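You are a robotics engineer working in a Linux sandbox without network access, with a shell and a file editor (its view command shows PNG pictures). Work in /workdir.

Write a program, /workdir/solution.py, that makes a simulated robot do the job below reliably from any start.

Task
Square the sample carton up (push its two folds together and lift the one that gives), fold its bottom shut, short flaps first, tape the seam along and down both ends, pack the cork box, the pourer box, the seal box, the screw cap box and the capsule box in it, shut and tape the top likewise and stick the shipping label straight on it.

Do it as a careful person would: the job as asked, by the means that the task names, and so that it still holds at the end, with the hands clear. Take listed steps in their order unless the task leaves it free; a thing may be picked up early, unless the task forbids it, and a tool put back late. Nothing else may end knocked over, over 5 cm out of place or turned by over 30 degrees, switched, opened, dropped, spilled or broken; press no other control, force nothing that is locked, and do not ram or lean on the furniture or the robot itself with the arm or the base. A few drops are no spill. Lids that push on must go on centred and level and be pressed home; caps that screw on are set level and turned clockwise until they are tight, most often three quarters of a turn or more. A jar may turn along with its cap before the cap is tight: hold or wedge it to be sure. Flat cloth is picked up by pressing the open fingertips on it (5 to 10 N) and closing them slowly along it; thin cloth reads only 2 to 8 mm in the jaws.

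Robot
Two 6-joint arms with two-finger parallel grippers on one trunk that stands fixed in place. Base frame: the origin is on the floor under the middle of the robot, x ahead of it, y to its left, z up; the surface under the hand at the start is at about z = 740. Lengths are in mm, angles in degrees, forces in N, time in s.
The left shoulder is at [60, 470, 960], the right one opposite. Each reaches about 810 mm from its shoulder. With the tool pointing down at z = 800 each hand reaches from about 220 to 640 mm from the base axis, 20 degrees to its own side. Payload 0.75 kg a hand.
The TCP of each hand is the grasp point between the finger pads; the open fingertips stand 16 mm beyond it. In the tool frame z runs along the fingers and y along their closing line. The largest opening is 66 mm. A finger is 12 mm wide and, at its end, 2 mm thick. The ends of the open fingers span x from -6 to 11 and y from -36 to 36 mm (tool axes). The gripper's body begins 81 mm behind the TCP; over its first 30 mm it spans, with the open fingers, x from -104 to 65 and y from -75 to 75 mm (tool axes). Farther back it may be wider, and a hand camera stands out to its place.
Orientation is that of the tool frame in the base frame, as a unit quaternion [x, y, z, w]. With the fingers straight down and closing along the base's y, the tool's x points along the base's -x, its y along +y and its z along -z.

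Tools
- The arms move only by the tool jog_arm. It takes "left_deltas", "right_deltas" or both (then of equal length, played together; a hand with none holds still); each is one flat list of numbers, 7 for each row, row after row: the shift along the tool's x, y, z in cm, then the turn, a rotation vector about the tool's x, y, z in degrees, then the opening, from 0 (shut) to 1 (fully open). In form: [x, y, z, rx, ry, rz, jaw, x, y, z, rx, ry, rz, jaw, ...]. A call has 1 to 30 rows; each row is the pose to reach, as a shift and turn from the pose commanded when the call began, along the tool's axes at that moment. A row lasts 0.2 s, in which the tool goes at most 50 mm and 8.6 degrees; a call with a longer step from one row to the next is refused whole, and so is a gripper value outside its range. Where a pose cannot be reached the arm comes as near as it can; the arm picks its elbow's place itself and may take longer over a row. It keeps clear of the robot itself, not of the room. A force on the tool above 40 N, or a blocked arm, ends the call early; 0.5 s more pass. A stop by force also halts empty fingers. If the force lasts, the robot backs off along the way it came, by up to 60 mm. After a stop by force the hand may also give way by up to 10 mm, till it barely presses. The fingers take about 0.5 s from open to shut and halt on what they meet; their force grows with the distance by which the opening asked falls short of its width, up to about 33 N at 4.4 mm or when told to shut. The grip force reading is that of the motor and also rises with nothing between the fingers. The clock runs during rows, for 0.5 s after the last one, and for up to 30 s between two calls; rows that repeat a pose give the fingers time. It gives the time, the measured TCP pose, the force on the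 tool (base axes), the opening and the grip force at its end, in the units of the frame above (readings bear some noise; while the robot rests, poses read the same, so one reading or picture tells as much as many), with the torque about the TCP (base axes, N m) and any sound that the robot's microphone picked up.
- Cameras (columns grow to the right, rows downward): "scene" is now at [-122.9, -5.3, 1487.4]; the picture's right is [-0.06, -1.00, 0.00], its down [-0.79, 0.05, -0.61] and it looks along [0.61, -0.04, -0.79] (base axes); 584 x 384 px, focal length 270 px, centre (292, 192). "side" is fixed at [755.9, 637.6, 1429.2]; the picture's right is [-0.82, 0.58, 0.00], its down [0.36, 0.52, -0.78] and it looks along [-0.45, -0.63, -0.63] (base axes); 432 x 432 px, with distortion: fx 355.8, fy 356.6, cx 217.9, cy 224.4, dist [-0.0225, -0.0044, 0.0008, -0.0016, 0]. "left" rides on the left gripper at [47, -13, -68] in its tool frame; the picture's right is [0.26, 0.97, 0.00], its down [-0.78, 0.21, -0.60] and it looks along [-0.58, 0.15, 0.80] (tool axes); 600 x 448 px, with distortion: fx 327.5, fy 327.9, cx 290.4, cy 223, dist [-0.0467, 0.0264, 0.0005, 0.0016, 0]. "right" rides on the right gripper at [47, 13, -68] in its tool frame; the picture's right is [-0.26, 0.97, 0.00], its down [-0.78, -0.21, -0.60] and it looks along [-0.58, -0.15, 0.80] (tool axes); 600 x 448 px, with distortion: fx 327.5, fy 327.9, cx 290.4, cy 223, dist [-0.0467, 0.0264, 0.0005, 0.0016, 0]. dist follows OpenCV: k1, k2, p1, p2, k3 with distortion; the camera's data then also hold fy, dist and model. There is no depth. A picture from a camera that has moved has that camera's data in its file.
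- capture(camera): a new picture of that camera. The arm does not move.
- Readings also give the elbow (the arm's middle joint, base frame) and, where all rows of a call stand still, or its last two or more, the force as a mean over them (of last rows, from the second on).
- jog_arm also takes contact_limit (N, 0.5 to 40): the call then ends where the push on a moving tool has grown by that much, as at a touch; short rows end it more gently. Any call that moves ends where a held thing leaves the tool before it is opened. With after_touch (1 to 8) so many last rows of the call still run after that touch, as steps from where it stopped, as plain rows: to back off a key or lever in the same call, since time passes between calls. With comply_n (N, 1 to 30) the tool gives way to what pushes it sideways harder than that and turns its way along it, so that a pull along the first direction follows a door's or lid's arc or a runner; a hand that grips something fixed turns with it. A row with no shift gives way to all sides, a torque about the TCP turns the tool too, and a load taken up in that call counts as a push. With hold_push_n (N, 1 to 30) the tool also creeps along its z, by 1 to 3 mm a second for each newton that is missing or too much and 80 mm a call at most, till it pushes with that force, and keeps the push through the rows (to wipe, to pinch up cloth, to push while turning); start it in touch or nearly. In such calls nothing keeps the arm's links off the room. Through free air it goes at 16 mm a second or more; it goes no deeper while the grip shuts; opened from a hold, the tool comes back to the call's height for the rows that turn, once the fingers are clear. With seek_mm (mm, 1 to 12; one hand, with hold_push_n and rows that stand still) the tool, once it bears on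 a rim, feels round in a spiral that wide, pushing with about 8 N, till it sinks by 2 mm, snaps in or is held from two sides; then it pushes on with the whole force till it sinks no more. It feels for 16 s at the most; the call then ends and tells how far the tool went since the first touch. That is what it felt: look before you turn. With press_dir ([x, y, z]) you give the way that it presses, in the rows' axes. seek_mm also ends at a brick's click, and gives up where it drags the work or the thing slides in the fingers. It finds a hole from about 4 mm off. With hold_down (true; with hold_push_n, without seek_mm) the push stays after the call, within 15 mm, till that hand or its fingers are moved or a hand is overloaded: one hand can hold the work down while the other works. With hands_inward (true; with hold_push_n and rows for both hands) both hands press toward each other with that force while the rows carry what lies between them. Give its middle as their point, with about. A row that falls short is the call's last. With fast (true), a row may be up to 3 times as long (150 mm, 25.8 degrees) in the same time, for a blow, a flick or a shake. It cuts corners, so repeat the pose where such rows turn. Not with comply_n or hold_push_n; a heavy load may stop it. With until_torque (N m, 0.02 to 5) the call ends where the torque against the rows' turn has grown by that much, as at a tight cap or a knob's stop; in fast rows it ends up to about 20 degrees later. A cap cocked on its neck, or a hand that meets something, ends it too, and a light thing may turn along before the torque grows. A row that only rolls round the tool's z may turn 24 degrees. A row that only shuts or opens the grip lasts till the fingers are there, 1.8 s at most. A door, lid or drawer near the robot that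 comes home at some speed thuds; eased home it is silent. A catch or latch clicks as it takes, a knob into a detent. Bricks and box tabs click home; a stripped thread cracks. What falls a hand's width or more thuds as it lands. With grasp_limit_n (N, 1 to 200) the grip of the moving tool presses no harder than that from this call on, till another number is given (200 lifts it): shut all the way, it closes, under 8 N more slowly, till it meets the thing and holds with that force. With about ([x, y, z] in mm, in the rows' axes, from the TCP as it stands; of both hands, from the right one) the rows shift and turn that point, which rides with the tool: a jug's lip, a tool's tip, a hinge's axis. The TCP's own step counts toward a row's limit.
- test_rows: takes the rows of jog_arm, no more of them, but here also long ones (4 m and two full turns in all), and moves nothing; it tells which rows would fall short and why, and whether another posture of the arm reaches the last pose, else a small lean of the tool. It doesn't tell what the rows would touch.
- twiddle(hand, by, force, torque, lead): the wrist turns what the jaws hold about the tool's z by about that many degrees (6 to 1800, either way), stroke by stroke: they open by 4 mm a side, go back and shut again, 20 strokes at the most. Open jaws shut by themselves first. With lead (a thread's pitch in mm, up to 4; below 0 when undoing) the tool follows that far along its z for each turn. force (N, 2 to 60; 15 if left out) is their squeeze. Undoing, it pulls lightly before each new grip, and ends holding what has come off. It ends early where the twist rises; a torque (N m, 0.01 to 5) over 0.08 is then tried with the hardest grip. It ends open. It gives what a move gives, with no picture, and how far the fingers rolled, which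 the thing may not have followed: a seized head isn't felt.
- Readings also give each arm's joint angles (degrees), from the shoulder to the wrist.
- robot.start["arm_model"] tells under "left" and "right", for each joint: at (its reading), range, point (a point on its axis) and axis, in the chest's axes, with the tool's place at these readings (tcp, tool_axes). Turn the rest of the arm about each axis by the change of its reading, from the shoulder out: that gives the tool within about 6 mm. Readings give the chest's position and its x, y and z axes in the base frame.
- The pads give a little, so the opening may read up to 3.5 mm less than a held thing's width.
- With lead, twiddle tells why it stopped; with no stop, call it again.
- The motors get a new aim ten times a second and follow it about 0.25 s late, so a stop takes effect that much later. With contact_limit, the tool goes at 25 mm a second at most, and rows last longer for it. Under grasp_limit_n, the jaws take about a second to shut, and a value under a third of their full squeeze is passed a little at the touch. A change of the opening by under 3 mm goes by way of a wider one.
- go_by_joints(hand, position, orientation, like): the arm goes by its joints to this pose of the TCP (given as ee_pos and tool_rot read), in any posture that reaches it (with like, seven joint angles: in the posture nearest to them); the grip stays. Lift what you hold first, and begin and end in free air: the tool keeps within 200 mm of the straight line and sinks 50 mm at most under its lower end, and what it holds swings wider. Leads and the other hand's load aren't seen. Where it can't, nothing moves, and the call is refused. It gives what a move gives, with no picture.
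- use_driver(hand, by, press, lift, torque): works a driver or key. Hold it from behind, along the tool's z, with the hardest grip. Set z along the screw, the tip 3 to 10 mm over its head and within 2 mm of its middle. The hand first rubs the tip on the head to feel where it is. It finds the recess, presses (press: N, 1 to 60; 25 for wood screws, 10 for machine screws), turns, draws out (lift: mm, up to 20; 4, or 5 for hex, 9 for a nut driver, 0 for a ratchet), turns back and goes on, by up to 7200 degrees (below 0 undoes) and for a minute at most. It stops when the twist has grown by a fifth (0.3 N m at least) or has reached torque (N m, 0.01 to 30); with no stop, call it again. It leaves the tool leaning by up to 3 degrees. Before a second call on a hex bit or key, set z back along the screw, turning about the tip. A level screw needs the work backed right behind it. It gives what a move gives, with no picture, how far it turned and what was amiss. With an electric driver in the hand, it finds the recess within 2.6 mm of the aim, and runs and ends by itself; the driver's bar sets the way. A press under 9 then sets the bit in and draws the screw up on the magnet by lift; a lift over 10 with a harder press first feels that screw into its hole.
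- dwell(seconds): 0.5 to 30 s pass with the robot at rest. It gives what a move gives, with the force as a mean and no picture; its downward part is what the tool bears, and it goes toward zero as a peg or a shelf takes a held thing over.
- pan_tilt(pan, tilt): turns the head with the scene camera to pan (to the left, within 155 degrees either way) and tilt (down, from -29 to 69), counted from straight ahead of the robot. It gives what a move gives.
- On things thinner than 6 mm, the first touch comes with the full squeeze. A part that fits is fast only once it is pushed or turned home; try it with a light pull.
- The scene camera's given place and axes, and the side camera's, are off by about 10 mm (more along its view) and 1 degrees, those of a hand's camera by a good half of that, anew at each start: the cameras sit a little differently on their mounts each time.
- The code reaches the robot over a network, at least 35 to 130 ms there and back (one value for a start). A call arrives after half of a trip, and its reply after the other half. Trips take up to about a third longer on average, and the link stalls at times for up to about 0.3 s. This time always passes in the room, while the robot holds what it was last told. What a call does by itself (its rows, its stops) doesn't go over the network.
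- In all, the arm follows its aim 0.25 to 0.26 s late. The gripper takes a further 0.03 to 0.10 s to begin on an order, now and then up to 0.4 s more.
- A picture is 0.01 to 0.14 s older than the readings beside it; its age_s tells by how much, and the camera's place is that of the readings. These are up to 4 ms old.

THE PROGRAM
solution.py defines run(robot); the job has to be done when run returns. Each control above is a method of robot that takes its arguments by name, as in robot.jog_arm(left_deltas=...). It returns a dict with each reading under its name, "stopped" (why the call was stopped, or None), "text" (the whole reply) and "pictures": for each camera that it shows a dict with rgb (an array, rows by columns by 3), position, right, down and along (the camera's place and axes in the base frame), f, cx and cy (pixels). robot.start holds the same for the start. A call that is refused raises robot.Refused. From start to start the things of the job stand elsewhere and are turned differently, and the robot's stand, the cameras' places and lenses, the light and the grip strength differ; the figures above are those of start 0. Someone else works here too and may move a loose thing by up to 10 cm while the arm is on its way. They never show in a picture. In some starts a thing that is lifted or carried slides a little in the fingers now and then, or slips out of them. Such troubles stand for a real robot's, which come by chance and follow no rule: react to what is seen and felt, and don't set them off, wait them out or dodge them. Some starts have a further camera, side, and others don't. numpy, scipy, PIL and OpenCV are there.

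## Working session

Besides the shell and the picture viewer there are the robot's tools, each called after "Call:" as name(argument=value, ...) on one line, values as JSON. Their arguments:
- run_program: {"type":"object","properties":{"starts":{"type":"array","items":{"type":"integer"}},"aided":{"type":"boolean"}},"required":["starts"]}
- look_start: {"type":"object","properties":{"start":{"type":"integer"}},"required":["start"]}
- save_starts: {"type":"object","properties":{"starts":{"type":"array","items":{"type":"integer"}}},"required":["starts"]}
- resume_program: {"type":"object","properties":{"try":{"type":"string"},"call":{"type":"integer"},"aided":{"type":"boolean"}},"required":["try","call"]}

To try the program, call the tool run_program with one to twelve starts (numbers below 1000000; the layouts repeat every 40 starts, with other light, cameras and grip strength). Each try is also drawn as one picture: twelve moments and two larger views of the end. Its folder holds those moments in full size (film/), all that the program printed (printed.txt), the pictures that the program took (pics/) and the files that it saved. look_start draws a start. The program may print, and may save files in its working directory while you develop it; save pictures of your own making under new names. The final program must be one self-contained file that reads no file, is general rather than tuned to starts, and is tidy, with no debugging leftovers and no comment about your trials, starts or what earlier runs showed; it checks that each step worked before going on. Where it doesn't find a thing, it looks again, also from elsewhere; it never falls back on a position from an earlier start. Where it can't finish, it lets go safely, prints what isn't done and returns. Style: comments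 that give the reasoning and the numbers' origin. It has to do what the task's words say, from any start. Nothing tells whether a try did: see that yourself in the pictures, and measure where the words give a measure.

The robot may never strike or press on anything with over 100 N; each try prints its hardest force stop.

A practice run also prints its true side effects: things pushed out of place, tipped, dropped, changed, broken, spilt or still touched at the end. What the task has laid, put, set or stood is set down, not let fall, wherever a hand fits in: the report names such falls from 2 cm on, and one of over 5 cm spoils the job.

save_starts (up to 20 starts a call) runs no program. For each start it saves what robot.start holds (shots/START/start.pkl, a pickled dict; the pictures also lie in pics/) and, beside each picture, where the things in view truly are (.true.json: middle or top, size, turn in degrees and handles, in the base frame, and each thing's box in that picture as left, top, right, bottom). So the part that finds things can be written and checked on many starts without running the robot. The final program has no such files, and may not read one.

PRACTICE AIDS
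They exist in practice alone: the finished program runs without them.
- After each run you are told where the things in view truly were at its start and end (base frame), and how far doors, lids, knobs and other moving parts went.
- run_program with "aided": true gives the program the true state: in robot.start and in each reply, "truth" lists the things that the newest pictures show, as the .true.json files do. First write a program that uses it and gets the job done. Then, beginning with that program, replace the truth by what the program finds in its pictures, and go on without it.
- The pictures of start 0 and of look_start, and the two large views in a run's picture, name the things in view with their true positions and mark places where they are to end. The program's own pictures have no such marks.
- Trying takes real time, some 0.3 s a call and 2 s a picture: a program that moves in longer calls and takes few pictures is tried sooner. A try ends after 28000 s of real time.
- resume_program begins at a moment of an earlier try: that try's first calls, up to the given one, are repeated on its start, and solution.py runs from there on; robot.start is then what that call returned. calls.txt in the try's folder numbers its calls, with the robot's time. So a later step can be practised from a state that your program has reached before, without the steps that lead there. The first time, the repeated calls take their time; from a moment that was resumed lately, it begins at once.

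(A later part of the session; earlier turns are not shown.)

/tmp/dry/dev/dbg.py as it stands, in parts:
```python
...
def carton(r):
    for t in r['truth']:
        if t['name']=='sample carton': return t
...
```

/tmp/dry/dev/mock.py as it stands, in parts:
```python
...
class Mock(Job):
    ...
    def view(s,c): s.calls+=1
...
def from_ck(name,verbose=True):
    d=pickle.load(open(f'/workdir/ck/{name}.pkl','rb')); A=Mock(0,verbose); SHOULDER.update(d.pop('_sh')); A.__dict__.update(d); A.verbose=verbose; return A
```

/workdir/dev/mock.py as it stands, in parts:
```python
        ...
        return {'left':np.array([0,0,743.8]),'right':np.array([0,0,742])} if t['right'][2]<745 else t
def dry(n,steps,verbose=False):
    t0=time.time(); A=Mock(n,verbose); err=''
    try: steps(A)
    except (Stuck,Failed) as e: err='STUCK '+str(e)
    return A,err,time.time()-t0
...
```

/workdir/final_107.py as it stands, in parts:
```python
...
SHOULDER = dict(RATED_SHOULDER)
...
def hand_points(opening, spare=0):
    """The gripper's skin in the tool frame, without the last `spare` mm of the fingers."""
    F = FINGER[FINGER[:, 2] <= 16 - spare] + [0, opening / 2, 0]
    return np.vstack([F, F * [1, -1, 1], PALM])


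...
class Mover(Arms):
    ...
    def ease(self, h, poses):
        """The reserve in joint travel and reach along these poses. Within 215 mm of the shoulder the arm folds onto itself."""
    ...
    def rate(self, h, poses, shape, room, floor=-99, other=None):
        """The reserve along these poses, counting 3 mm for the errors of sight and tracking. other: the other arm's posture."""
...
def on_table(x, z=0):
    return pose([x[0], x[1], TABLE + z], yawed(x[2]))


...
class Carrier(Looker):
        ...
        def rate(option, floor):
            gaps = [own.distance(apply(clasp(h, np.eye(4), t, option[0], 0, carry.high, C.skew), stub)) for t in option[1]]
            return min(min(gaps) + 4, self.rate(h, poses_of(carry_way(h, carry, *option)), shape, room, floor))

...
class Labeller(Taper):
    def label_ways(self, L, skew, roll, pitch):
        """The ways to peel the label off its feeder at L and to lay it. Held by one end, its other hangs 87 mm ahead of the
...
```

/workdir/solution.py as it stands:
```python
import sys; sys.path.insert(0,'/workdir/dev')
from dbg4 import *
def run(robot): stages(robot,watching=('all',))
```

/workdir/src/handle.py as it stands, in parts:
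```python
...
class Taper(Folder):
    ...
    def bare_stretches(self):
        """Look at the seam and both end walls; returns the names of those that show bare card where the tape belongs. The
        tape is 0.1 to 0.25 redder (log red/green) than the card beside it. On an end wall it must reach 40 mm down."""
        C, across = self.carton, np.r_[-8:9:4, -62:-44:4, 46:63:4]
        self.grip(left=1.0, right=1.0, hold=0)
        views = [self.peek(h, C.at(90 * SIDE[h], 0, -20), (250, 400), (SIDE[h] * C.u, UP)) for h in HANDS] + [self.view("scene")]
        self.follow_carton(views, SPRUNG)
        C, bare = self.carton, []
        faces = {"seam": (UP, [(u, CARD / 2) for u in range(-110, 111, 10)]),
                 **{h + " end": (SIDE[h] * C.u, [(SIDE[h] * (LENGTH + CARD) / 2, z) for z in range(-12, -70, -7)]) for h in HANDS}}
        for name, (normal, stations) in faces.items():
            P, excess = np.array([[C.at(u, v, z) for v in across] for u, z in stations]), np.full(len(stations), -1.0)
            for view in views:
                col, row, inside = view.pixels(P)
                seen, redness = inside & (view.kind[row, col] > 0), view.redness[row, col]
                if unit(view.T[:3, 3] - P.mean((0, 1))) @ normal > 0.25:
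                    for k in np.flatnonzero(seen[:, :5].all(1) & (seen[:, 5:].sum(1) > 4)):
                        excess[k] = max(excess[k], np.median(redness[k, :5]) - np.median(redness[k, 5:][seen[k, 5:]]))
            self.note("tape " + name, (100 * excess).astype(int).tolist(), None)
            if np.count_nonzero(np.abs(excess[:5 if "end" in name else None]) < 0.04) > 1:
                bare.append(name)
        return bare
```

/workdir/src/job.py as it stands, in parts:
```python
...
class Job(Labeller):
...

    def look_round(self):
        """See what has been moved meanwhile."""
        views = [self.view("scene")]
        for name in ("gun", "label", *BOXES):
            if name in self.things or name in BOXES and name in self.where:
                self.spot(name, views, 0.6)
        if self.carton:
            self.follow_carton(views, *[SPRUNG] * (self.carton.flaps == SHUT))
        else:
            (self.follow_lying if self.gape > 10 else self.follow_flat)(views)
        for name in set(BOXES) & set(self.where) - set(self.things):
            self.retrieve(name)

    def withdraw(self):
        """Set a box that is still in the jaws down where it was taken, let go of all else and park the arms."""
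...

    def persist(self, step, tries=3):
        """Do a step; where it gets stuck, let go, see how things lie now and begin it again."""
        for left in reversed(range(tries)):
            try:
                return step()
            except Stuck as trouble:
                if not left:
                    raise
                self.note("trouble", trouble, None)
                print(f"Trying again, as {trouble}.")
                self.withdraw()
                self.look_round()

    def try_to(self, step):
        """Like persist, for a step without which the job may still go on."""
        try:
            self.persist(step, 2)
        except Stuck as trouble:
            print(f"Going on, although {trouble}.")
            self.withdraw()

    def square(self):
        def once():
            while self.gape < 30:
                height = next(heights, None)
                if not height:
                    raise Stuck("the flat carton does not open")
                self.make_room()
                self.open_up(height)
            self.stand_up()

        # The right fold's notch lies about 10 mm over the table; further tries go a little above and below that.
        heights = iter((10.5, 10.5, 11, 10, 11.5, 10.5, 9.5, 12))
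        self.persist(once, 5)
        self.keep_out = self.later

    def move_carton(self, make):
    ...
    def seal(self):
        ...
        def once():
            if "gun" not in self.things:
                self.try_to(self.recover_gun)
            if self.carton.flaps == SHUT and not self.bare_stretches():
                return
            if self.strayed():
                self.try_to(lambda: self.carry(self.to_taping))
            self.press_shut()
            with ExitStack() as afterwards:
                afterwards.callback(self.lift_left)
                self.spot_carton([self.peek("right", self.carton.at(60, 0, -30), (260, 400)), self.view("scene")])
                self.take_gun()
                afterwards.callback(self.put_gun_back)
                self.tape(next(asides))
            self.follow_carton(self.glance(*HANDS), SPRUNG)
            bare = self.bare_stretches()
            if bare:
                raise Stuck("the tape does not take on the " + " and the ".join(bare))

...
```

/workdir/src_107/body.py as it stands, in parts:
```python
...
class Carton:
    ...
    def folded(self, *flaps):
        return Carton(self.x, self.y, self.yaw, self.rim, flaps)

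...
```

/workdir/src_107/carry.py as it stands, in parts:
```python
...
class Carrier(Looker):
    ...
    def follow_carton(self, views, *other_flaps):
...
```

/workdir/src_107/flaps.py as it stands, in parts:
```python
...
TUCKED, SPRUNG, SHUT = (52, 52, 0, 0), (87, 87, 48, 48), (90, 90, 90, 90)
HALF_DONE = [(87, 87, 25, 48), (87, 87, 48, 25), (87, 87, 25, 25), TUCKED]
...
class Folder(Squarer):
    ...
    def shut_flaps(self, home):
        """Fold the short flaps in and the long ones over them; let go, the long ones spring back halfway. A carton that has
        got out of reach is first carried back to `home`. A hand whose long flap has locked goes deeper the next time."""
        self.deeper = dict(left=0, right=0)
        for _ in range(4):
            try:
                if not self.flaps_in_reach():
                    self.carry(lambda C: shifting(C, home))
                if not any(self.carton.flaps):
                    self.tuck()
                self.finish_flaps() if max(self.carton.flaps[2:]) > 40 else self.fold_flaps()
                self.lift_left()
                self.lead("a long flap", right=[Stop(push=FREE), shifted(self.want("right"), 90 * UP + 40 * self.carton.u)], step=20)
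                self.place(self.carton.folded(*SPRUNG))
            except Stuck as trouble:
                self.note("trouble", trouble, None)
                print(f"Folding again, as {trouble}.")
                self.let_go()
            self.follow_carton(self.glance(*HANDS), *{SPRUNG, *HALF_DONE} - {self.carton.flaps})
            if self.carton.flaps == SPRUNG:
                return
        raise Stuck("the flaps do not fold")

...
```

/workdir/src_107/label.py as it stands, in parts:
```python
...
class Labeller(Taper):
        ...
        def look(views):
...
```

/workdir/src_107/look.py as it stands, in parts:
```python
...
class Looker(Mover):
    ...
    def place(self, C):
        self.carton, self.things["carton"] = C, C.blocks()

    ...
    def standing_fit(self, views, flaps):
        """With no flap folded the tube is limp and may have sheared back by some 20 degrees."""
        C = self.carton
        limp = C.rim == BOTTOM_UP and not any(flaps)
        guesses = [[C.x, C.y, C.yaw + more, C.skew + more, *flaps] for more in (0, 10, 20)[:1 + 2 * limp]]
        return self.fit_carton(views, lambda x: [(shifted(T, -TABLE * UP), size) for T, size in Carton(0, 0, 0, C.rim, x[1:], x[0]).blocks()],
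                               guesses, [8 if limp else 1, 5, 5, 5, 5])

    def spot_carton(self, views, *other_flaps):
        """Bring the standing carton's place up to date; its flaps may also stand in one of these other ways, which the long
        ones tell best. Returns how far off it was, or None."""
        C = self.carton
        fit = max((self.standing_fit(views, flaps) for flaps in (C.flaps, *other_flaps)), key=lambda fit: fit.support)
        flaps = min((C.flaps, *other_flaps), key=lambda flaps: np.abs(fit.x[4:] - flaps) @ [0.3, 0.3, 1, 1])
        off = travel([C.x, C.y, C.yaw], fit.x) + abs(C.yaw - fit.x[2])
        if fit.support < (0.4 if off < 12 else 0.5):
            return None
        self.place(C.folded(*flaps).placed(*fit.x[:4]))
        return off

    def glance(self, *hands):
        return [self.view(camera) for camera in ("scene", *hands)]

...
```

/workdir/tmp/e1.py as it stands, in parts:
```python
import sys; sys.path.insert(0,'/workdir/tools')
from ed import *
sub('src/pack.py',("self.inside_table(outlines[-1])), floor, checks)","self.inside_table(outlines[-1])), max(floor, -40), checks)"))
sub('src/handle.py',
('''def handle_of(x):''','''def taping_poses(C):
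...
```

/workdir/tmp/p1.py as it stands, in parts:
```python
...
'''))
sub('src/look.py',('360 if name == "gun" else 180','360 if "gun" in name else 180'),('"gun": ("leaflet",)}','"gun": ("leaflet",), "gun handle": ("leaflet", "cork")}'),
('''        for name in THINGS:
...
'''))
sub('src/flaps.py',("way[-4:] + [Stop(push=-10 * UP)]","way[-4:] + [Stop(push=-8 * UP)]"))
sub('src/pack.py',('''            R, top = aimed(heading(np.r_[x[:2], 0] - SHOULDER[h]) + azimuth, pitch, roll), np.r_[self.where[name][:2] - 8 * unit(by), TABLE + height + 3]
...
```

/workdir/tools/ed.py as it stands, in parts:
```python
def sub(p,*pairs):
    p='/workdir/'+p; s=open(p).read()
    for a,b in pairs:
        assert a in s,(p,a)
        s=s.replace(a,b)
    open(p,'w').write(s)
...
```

Call:
run_program(starts=[242,202,204], aided=true)

```text
start 242: the program ran to its end; ended at 1225 s after 798 calls; force stops 0; side effects: none; picture: runs/109_start242/film.png
truly, at the start (base frame, mm): sample carton middle [495.0, -115.0, 742.0], turned -90.0 degrees; cork box middle [376.0, 81.0, 759.0], turned -18.0 degrees; sample carton inside top [450.0, -115.0, 828.0], turned -90.0 degrees; pourer box middle [470.0, 100.0, 760.0], turned -93.0 degrees; seal box middle [549.0, 61.0, 757.0], turned -179.0 degrees; screw cap box middle [409.0, 294.0, 758.0], turned -121.0 degrees; capsule box middle [617.0, 254.0, 760.0], turned 72.0 degrees; shipping label middle [655.0, 110.0, 815.0], turned -90.0 degrees; sample carton left bottom flap middle [405.0, -80.0, 749.0], turned to 0.0 degrees (shut 90.0, open 0.0); sample carton front bottom flap middle [401.0, -115.0, 742.0], turned to 0.0 degrees (shut 90.0, open 0.0); sample carton back bottom flap middle [401.0, -285.0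, 752.0], turned to 0.0 degrees (shut 90.0, open 0.0); sample carton left wall middle [495.0, -80.0, 749.0], turned to 2.0 degrees (shut 90.0, open 0.0); sample carton right bottom flap middle [405.0, -320.0, 745.0], turned to -0.0 degrees (shut 90.0, open 0.0); sample carton back wall middle [495.0, -285.0, 752.0], turned to 178.0 degrees (shut 90.0, open 0.0); sample carton right wall middle [495.0, -320.0, 745.0], turned to 2.0 degrees (shut 90.0, open 0.0); sample carton left top flap middle [585.0, -80.0, 749.0], turned to 0.0 degrees (shut 90.0, open 0.0)
truly, at the end (base frame, mm): cork box middle [447.0, -231.0, 766.0], turned 130.0 degrees; sample carton inside top [409.0, -189.0, 748.0], turned -49.0 degrees; pourer box middle [453.0, -239.0, 805.0], turned 131.0 degrees; seal box middle [412.0, -122.0, 764.0], turned -47.0 degrees; capsule box middle [359.0, -168.0, 803.0], turned 131.0 degrees; shipping label middle [655.0, 110.0, 815.0], turned -90.0 degrees; label feeder middle [681.0, 110.0, 777.0], turned -90.0 degrees; sample carton front top flap middle [442.0, -161.0, 843.0], turned to 90.3 degrees (shut 90.0, open 0.0); sample carton left top flap middle [359.0, -129.0, 839.0], turned to 90.0 degrees (shut 90.0, open 0.0); sample carton left wall middle [330.0, -97.0, 792.0], turned to 89.5 degrees (shut 90.0, open 0.0); sample carton front bottom flap middle [442.0, -161.0, 742.0], turned to 90.0 degrees (shut 90.0, open 0.0); sample carton left bottom flap middle [359.0, -129.0, 745.0], turned to 89.8 degrees (shut 90.0, open 0.0); sample carton back top flap middle [377.0, -218.0, 843.0], turned to 89.9 degrees (shut 90.0, open 0.0); sample carton right top flap middle [460.0, -249.0, 839.0], turned to 90.0 degrees (shut 90.0, open 0.0)
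truly, parts that move: sample carton left bottom flap turns from 90 (shut) to 0 (open) degrees: 0 at the start, 0 to 109.8 on the way, 89.8 at the end; sample carton front bottom flap turns from 90 (shut) to 0 (open) degrees: 0 at the start, 0 to 90.3 on the way, 90 at the end; sample carton back bottom flap turns from 90 (shut) to 0 (open) degrees: 0 at the start, 0 to 90.3 on the way, 90 at the end; sample carton left wall turns from 90 (shut) to 0 (open) degrees: 2 at the start, 2 to 130.5 on the way, 89.5 at the end; sample carton right bottom flap turns from 90 (shut) to 0 (open) degrees: -0 at the start, -0 to 105.5 on the way, 89.8 at the end; sample carton back wall turns from 90 (shut) to 0 (open) degrees: 178 at the start, 49.5 to 178 on the way, 90.5 at the end; sample carton right wall turns from 90 (shut) to 0 (open) degrees: 2 at the start, 2 to 130.5 on the way, 89.5 at the end; sample carton left top flap turns from 90 (shut) to 0 (open) degrees: 0 at the start, 0 to 99.7 on the way, 90 at the end
Trying again, as there is no way to take the label.
Trying again, as there is no way to take the label.
FAILED label Stuck('there is no way to take the label')

start 202: the program ran to its end; ended at 1245 s after 813 calls; force stops 0; side effects: none; picture: runs/109_start202/film.png
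truly, at the start (base frame, mm): sample carton middle [495.0, -115.0, 742.0], turned -90.0 degrees; cork box middle [376.0, 81.0, 759.0], turned -18.0 degrees; sample carton inside top [450.0, -115.0, 828.0], turned -90.0 degrees; pourer box middle [470.0, 100.0, 760.0], turned -93.0 degrees; seal box middle [549.0, 61.0, 757.0], turned -179.0 degrees; screw cap box middle [409.0, 294.0, 758.0], turned -121.0 degrees; capsule box middle [617.0, 254.0, 760.0], turned 72.0 degrees; shipping label middle [655.0, 110.0, 815.0], turned -90.0 degrees; sample carton left bottom flap middle [405.0, -80.0, 749.0], turned to 0.0 degrees (shut 90.0, open 0.0); sample carton front bottom flap middle [401.0, -115.0, 742.0], turned to 0.0 degrees (shut 90.0, open 0.0); sample carton left wall middle [495.0, -80.0, 749.0], turned to 2.0 degrees (shut 90.0, open 0.0); sample carton back bottom flap middle [401.0, -285.0, 752.0], turned to 0.0 degrees (shut 90.0, open 0.0); sample carton right bottom flap middle [405.0, -320.0, 745.0], turned to -0.0 degrees (shut 90.0, open 0.0); sample carton back wall middle [495.0, -285.0, 752.0], turned to 178.0 degrees (shut 90.0, open 0.0); sample carton left top flap middle [585.0, -80.0, 749.0], turned to 0.0 degrees (shut 90.0, open 0.0); label feeder middle [681.0, 110.0, 777.0], turned -90.0 degrees
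truly, at the end (base frame, mm): cork box middle [439.0, -238.0, 766.0], turned 129.0 degrees; sample carton inside top [404.0, -193.0, 748.0], turned -49.0 degrees; pourer box middle [440.0, -244.0, 805.0], turned -51.0 degrees; seal box middle [399.0, -123.0, 764.0], turned 131.0 degrees; screw cap box middle [349.0, -175.0, 765.0], turned 129.0 degrees; capsule box middle [349.0, -170.0, 803.0], turned 129.0 degrees; shipping label middle [437.0, -165.0, 845.0], turned -140.0 degrees
truly, parts that move: sample carton left bottom flap turns from 90 (shut) to 0 (open) degrees: 0 at the start, 0 to 96.8 on the way, 89.7 at the end; sample carton front bottom flap turns from 90 (shut) to 0 (open) degrees: 0 at the start, 0 to 90.3 on the way, 90 at the end; sample carton left wall turns from 90 (shut) to 0 (open) degrees: 2 at the start, 2 to 126.7 on the way, 89.5 at the end; sample carton back bottom flap turns from 90 (shut) to 0 (open) degrees: 0 at the start, -0.2 to 90.3 on the way, 90 at the end; sample carton right bottom flap turns from 90 (shut) to 0 (open) degrees: -0 at the start, -0 to 102.8 on the way, 89.7 at the end; sample carton back wall turns from 90 (shut) to 0 (open) degrees: 178 at the start, 53.3 to 178 on the way, 90.5 at the end; sample carton left top flap turns from 90 (shut) to 0 (open) degrees: 0 at the start, 0 to 99.8 on the way, 90 at the end; sample carton front top flap turns from 90 (shut) to 0 (open) degrees: 0 at the start, 0 to 90.3 on the way, 90.2 at the end

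start 204: the program ran to its end; ended at 1116 s after 702 calls; force stops 0; side effects: none; picture: runs/109_start204/film.png
truly, at the start (base frame, mm): sample carton middle [377.0, -104.0, 742.0], turned -76.0 degrees; cork box middle [427.0, 298.0, 759.0], turned 98.0 degrees; sample carton inside top [334.0, -115.0, 828.0], turned -76.0 degrees; pourer box middle [342.0, 101.0, 760.0], turned -147.0 degrees; seal box middle [472.0, 136.0, 757.0], turned 113.0 degrees; screw cap box middle [327.0, 324.0, 758.0], turned 132.0 degrees; capsule box middle [506.0, 286.0, 760.0], turned -97.0 degrees; shipping label middle [631.0, 201.0, 815.0], turned -98.0 degrees; sample carton left bottom flap middle [281.0, -92.0, 749.0], turned to 0.0 degrees (shut 90.0, open 0.0); sample carton front bottom flap middle [286.0, -127.0, 742.0], turned to 0.0 degrees (shut 90.0, open 0.0); sample carton left wall middle [368.0, -70.0, 749.0], turned to 2.0 degrees (shut 90.0, open 0.0); sample carton left top flap middle [456.0, -48.0, 749.0], turned to 0.0 degrees (shut 90.0, open 0.0); sample carton back bottom flap middle [328.0, -292.0, 752.0], turned to 0.0 degrees (shut 90.0, open 0.0); label feeder middle [657.0, 197.0, 777.0], turned -98.0 degrees; sample carton front top flap middle [468.0, -81.0, 742.0], turned to 0.0 degrees (shut 90.0, open 0.0); sample carton back wall middle [419.0, -269.0, 752.0], turned to 178.0 degrees (shut 90.0, open 0.0)
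truly, at the end (base frame, mm): cork box middle [436.0, -231.0, 766.0], turned 133.0 degrees; sample carton inside top [394.0, -186.0, 748.0], turned -48.0 degrees; pourer box middle [439.0, -234.0, 805.0], turned -47.0 degrees; seal box middle [391.0, -108.0, 764.0], turned 136.0 degrees; screw cap box middle [344.0, -166.0, 765.0], turned -49.0 degrees; capsule box middle [348.0, -162.0, 803.0], turned 131.0 degrees; shipping label middle [425.0, -158.0, 845.0], turned -138.0 degrees
truly, parts that move: sample carton left bottom flap turns from 90 (shut) to 0 (open) degrees: 0 at the start, 0 to 103.9 on the way, 89.7 at the end; sample carton front bottom flap turns from 90 (shut) to 0 (open) degrees: 0 at the start, -1.2 to 90.3 on the way, 90 at the end; sample carton left wall turns from 90 (shut) to 0 (open) degrees: 2 at the start, 2 to 126.8 on the way, 89.6 at the end; sample carton left top flap turns from 90 (shut) to 0 (open) degrees: 0 at the start, 0 to 99.9 on the way, 89.9 at the end; sample carton back bottom flap turns from 90 (shut) to 0 (open) degrees: 0 at the start, -1.9 to 90.3 on the way, 90 at the end; sample carton front top flap turns from 90 (shut) to 0 (open) degrees: 0 at the start, -0.1 to 90.3 on the way, 90.2 at the end; sample carton back wall turns from 90 (shut) to 0 (open) degrees: 178 at the start, 53.2 to 178 on the way, 90.4 at the end; sample carton right bottom flap turns from 90 (shut) to 0 (open) degrees: -0 at the start, -0 to 99.4 on the way, 89.7 at the end
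```

```bash
cd /workdir && export OMP_NUM_THREADS=1 OPENBLAS_NUM_THREADS=1 && cp final_107.py solution.py && grep -n "label" runs/109_start242/log.txt | cut -c1-170 | head -40; cat > tmp/l2.py <<'EOF'
import sys; sys.path[:0]=['/workdir/dev']
from mock import *
A=from_ck('109_start242_s8'); print(A.where, list(A.things), A.carton.flaps, np.degrees(A.offset['left']),SHOULDER)
opts=[(skew, roll, pitch) for skew in (0, -15, -30, 15, -45, -55) for pitch in (16, 22, 28) for roll in (90, -90)]
room=A.room(); L=on_table(A.where['label'],75)
for o in opts[:14]:
    w=A.label_ways(L,*o); print(o,*[(round(A.rate('left',way,s,room),1),round(A.ease('left',way),1)) for way,s in zip(w,(hand_points(23,20),hand_points(10,20)))])
EOF
python tmp/l2.py
```

```text
7:57 v23 spot label [663. 114.   1.] 70.1
119:286 v113 spot label [656. 116.   1.] 85.7
208:415 v174 spot label [655. 113.   0.] 78.6
229:437 v185 spot label [655. 113.   0.] None
295:578 v243 spot label [655. 115.   1.] 28.6
423:778 ===== 9 label t 1183.8 cpu 98
425:779 v339 spot label [655. 113.   0.] 35.7
428:782 v341 spot label [658. 113.   1.] 57.5
429:782 v341 take the label (-30, -90, 16) -4.3
430:782 v341 trouble there is no way to take the label None
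432:787 v342 spot label [657. 114.   1.] 100.0
435:790 v344 spot label [658. 112.   1.] 68.1
436:790 v344 take the label (-30, -90, 16) -4.3
437:790 v344 trouble there is no way to take the label None
439:795 v345 spot label [657. 114.   1.] 100.0
442:798 v347 spot label [658. 112.   1.] 58.2
443:798 v347 take the label (-30, -90, 16) -4.3
448:  File "/workdir/src/job.py", line 232, in label
453:    self.stick_label(self.take_label())
455:  File "/workdir/src/label.py", line 47, in take_label
461:  File "/workdir/src/label.py", line 31, in plan
462:    style[h] = self.choose("take the label", options, lambda o, floor: min(self.rate(h, way, shape, room, floor) for way, shape in zip(self.label_ways(frame(), *o), s
466:arms.Stuck: there is no way to take the label
{'leaflet': array([ 771.1, -230.3,    0.2]), 'label': array([655. , 113.4,   0.2]), 'gun': array([ 682.3, -581.6,    9.3])} ['leaflet', 'label', 'carton', 'gun'] (87, 87, 48, 48) [-0.1  0.3 -0.7  0.1  0.4 -2.1] {'left': array([ 61.2, 473.8, 960. ]), 'right': array([  59.8, -473.7,  960. ])}
(0, 90, 16) (14.1, 14.7) (-4.6, 8.6)
(0, -90, 16) (14.1, 15.3) (-4.4, 8.2)
(0, 90, 22) (14.3, 16.9) (-4.6, 8.6)
(0, -90, 22) (14.3, 17.4) (-4.4, 8.2)
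(0, 90, 28) (14.4, 18.5) (-4.6, 8.6)
(0, -90, 28) (6.4, 6.4) (-4.4, 8.2)
(-15, 90, 16) (9.7, 19.1) (-4.6, 3.8)
(-15, -90, 16) (9.2, 19.3) (-4.5, 4.3)
(-15, 90, 22) (10.1, 21.4) (-4.6, 3.8)
(-15, -90, 22) (9.5, 21.6) (-4.5, 4.3)
(-15, 90, 28) (10.1, 19.3) (-4.6, 3.8)
(-15, -90, 28) (9.6, 18.9) (-4.5, 4.3)
(-30, 90, 16) (1.1, 1.1) (-62.8, -62.8)
(-30, -90, 16) (0.1, 0.1) (-4.3, 20.0)
```

```bash
cd /workdir && sed -n 385,424p runs/109_start242/log.txt | cut -c1-230; grep -n "cannot reach\|trouble" runs/109_start242/log.txt | cut -c1-200
```

```text
732   watch roll 20 14 lag [ 0.  1. -0.] bias [-0.  1.  1.] lF[0.8,-2.3,-10.3][1,3,-3] rF[0.2,1.9,-7.5][-2,-2,0] c[409, -189, 792] yaw -49.4 tilt 0.2 th 89.5 [90, 90, 90, 90] roller [19, -2, 13] op 21.6
733 REPLY None ['heard: rip']
734 v318 gun in hand [  40.4 -208.    14.    -0.1] 42.3
735   watch roll -25 14 lag [-4. -3. -1.] bias [-0.  2.  0.] lF[0.6,-1.9,-10.2][1,3,-3] rF[-2.8,0.5,-5.1][5,-1,0] c[409, -189, 792] yaw -49.3 tilt 0.1 th 89.5 [90, 90, 90, 90] roller [-21, 1, 14] op 21.6
736 v319 steady the carton (-70, -50, 35, 0) 18.8
737 REPLY None ['heard: rip']
739 REPLY None ['heard: rip']
740   watch roll -72 14 lag [ 1. -3. -1.] bias [-3. -0.  1.] lF[-0.0,0.1,-10.0][0,0,0] rF[-2.5,0.2,-5.3][4,1,0] c[409, -189, 792] yaw -49.3 tilt 0.1 th 89.5 [90, 90, 90, 90] roller [-75, 3, 14] op 21.6
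741 REPLY None ['heard: rip']
742   watch roll -113 14 lag [-1. -1. -1.] bias [-2. -3.  1.] lF[0.1,-0.1,-10.1][0,0,0] rF[-3.0,-0.0,-4.8][6,0,0] c[409, -189, 792] yaw -49.3 tilt 0.1 th 89.5 [90, 90, 90, 90] roller [-112, -1, 14] op 21.6
745   watch round -149 -14 lag [ 1.  1. -2.] bias [-3. -4.  1.] lF[0.4,-0.5,-10.3][-1,0,0] rF[-1.1,-0.1,0.1][4,0,2] c[409, -189, 792] yaw -49.3 tilt 0.1 th 89.5 [90, 90, 90, 90] roller [-152, 2, -14] op 21.6
747   watch near -142 -18 lag [2. 0. 1.] bias [-3. -3. -1.] lF[0.4,-0.5,-10.3][-1,0,0] rF[-0.9,-0.4,0.3][3,1,0] c[409, -189, 792] yaw -49.3 tilt 0.1 th 89.5 [90, 90, 90, 90] roller [-146, 5, -21] op 21.6
748 REPLY None ['heard: rip']
749   watch touch -136 -18 lag [-3.  1.  0.] bias [-1. -3. -1.] lF[0.4,-0.5,-10.3][-1,0,0] rF[3.1,-4.3,-0.1][5,-3,3] c[409, -189, 792] yaw -49.3 tilt 0.1 th 89.5 [90, 90, 90, 90] roller [-137, -7, -23] op 23.4
751   watch touch -136 -18 lag [-3.  1. -0.] bias [ 3. -2. -1.] lF[0.3,-0.4,-10.2][-1,0,0] rF[4.3,-4.8,-0.2][0,0,1] c[409, -189, 792] yaw -49.4 tilt 0.1 th 89.5 [90, 90, 90, 90] roller [-136, -9, -22] op 23.4
752 REPLY None ['heard: rip']
753   watch roll -136 -45 lag [-3.  1. -1.] bias [ 3. -1. -1.] lF[0.3,-0.4,-10.2][-1,0,0] rF[4.7,-4.8,-0.6][0,0,2] c[409, -189, 792] yaw -49.4 tilt 0.1 th 89.5 [90, 90, 90, 90] roller [-136, -11, -48] op 23.4
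754 REPLY None ['heard: snap, rip']
755   watch roll -136 -72 lag [-3.  1. -1.] bias [ 3. -0. -2.] lF[0.3,-0.4,-10.2][-1,0,0] rF[5.1,-4.8,-0.8][-1,0,2] c[410, -189, 792] yaw -49.4 tilt 0.1 th 89.5 [90, 90, 90, 90] roller [-137, -10, -76] op 23.4
756 REPLY None ['heard: snap']
757   watch cut -230 -30 lag [-4. -1.  3.] bias [ 3.  0. -2.] lF[0.3,-0.4,-10.2][-1,0,0] rF[-0.7,-0.3,0.9][2,0,-1] c[410, -189, 792] yaw -49.5 tilt 0.1 th 89.5 [90, 90, 90, 90] roller [-243, -3, -40] op 22.2
757 v328 reach the tape gun GunGrip(slant=50, askew=0) 19.3
765 v330 spot gun [ 682. -582.    9.] 74.5
769 v333 carton [ 407.  -177.1  -50.8   -0.    90.    90.    91.6   80.4] 49.1
769    true c[410, -189, 792] yaw -49.5 tilt 0.1 th 89.5 [90, 90, 90, 90]
769 v333 carton [ 410.3 -187.2  -49.4    0.1   87.    87.1   48.3   65.2] 46.3
769    true c[410, -189, 792] yaw -49.5 tilt 0.1 th 89.5 [90, 90, 90, 90]
772 v335 carton [ 412.7 -185.9  -50.8    0.2   90.    90.    82.5   82. ] 54.6
772    true c[409, -189, 792] yaw -49.5 tilt 0.1 th 89.5 [90, 90, 90, 90]
772 v335 carton [ 411.8 -189.   -49.5   -0.3   87.    87.    45.6   64.9] 56.7
772    true c[409, -189, 792] yaw -49.5 tilt 0.1 th 89.5 [90, 90, 90, 90]
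778 v338 carton [ 412.4 -186.6  -48.9   -0.3   87.    87.1   47.9   54.6] 67.9
778    true c[409, -189, 792] yaw -49.5 tilt 0.1 th 89.5 [90, 90, 90, 90]
778 v338 carton [ 412.4 -186.6  -48.9   -0.3   87.    87.1   47.9   54.6] 67.9
778    true c[409, -189, 792] yaw -49.5 tilt 0.1 th 89.5 [90, 90, 90, 90]
778 v338 tape seam [20, 19, 19, 19, 19, 19, 19, 19, 19, 19, 19, 19, 19, 20, 20, 20, 21, 20, 20, 22, 21, 21, 23] None
778 v338 tape left end [25, 23, 24, 23, 24, 22, 23, 22, 21] None
778 v338 tape right end [16, 17, 16, 16, 17, 16, 15, 16, 18] None
778 ===== 9 label t 1183.8 cpu 98
779 v339 spot gun [ 679. -585.    8.] 80.0
430:782 v341 trouble there is no way to take the label None
437:790 v344 trouble there is no way to take the label None
```

```bash
cd /workdir && export OMP_NUM_THREADS=1 OPENBLAS_NUM_THREADS=1 && cat > tmp/e2.py <<'EOF'
import sys; sys.path.insert(0,'/workdir/tools')
from ed import *
sub('src/look.py',
("""        fit = max((self.standing_fit(views, flaps) for flaps in (C.flaps, *other_flaps)), key=lambda fit: fit.support)
        flaps = min((C.flaps, *other_flaps), key=""","""        choices = list(dict.fromkeys((C.flaps, *other_flaps)))
        fit = max((self.standing_fit(views, flaps) for flaps in choices), key=lambda fit: fit.support)
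        flaps = min(choices, key="""))
sub('src/flaps.py',("*{SPRUNG, *HALF_DONE} - {self.carton.flaps})","SPRUNG, *HALF_DONE)"))
sub('src/handle.py',("        self.follow_carton(views, SPRUNG)\n","        self.follow_carton(views, SHUT, SPRUNG)\n"))
sub('src/job.py',
('''    def look_round(self):
        """See what has been moved meanwhile."""''','''    def look_round(self, *other_flaps):
        """See what has been moved meanwhile."""'''),
("self.follow_carton(views, *[SPRUNG] * (self.carton.flaps == SHUT))","self.follow_carton(views, *other_flaps)"),
('''    def persist(self, step, tries=3):
        """Do a step; where it gets stuck, let go, see how things lie now and begin it again."""''',
'''    def persist(self, step, tries=3, other_flaps=()):
        """Do a step; where it gets stuck, let go, see how things lie now (the flaps also in these ways) and begin it again."""'''),
('''                self.withdraw()
                self.look_round()
''','''                self.withdraw()
                self.look_round(*other_flaps)
'''),
('''        self.persist(once, 5)
        self.try_to(tidy_up)
''','''        self.persist(once, 5, (SHUT, SPRUNG))
        # Tape that shows all along the seam is surer proof that the flaps are down than their outline is.
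        self.place(self.carton.folded(*SHUT))
        self.try_to(tidy_up)
'''))
EOF
python tmp/e2.py; ls runs/109_start242/pics | grep png | tail -32 | head -14; P=runs/109_start242/pics; python tools/mont.py tmp/m.png 3 0.7 $(ls $P/*.png | tail -20 | head -9)
```

```text
758_left.png
759_scene.png
761_left.png
762_scene.png
767_scene.png
769_scene.png
772_scene.png
774_scene.png
776_scene.png
778_scene.png
780_scene.png
782_scene.png
784_scene.png
791_scene.png
```

View /workdir/tmp/m.png

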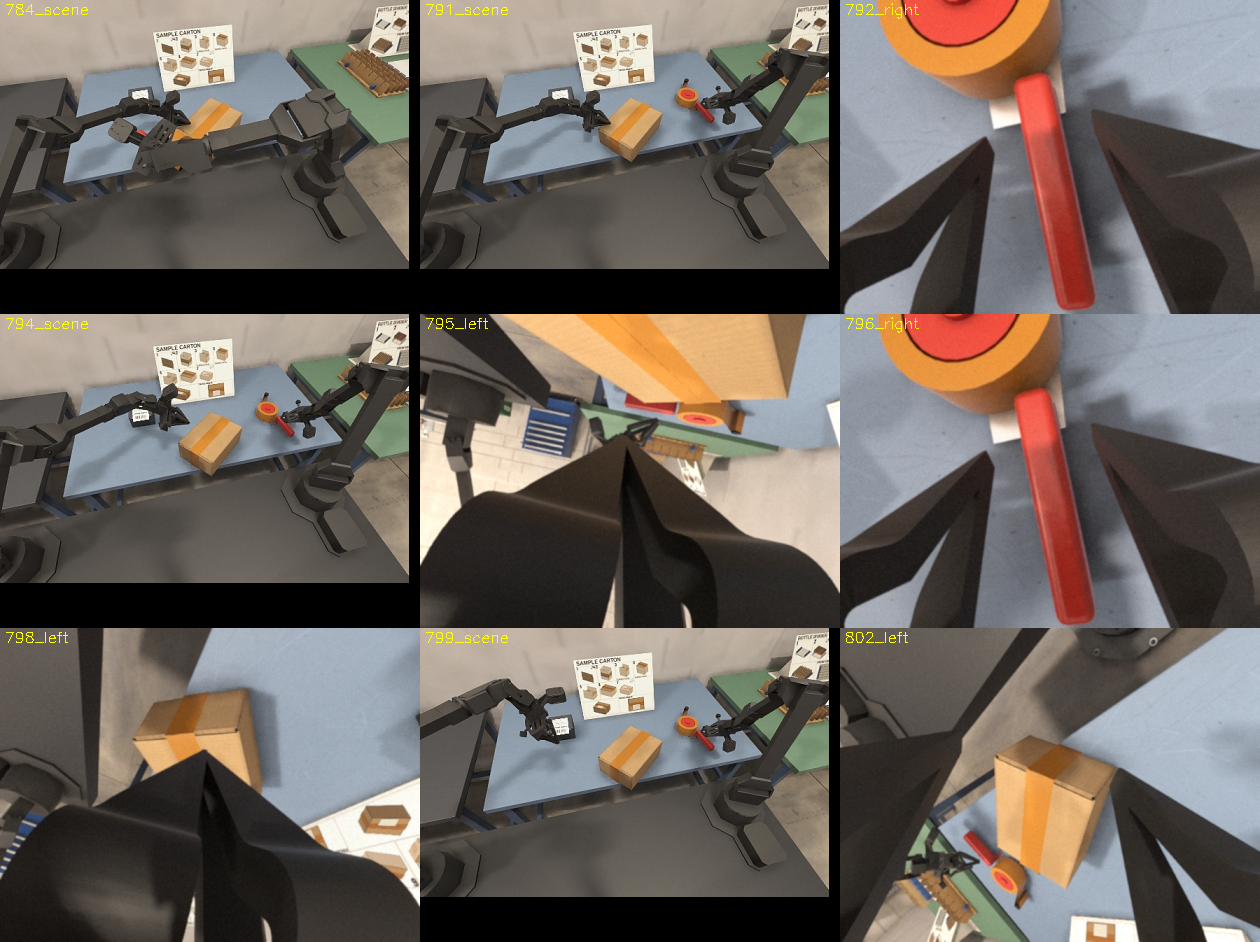

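```bash
cd /workdir && export OMP_NUM_THREADS=1 OPENBLAS_NUM_THREADS=1 && python - <<'EOF'
import sys; sys.path.insert(0,'/workdir/tools')
from ed import *
sub('src/job.py',("            self.follow_carton(self.glance(*HANDS), SPRUNG)\n            bare","            self.follow_carton([self.view(\"scene\")], SPRUNG)\n            bare"))
EOF
sed -i 's/def dry(n,steps/def dry(n,steps/' dev/mock.py; python tools/build.py && python -m py_compile solution.py && python -m pyflakes solution.py; grep -c strayed solution.py; cp solution.py final_110.py && rm -rf src_108 src_110 final_108.py && cp -r src src_110; timeout 300 python tmp/d1.py 2 4; grep -n "def follow_carton" -A10 solution.py
```

```text
2761 lines
2
2 32s 104 T [400,-190,-49]:6 B [405,-130,-90]:13 P [355,-40,-77,1]:8 F [420,-60,-90]:12 S [360,380,30]:12 [480,380,120]:10 [600,360,330]:8 [400,400,0]:16 D 0 
4 23s 164 T [370,-190,-49]:12 B [360,-130,-90]:16 P [355,-40,-77,1]:8 F [380,-80,-80]:11 S [400,400,30]:14 D 0 
1313:    def follow_carton(self, views, *other_flaps):
1314-        off = self.spot_carton(views, *other_flaps)
1315-        for h in HANDS:
1316-            if off is None:
1317-                views = views[1:] + [self.peek(h, self.carton.at(0, 0, 0), (330, 480))]
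1318-                off = self.spot_carton([self.view("scene")] + views, *other_flaps)
1319-        if off is None:
1320-            raise Stuck("the carton is not standing as it should")
1321-        return off
1322-
1323-    def carry_options(self, h, C, carry, room):
python3.13: No module named pyflakes
```

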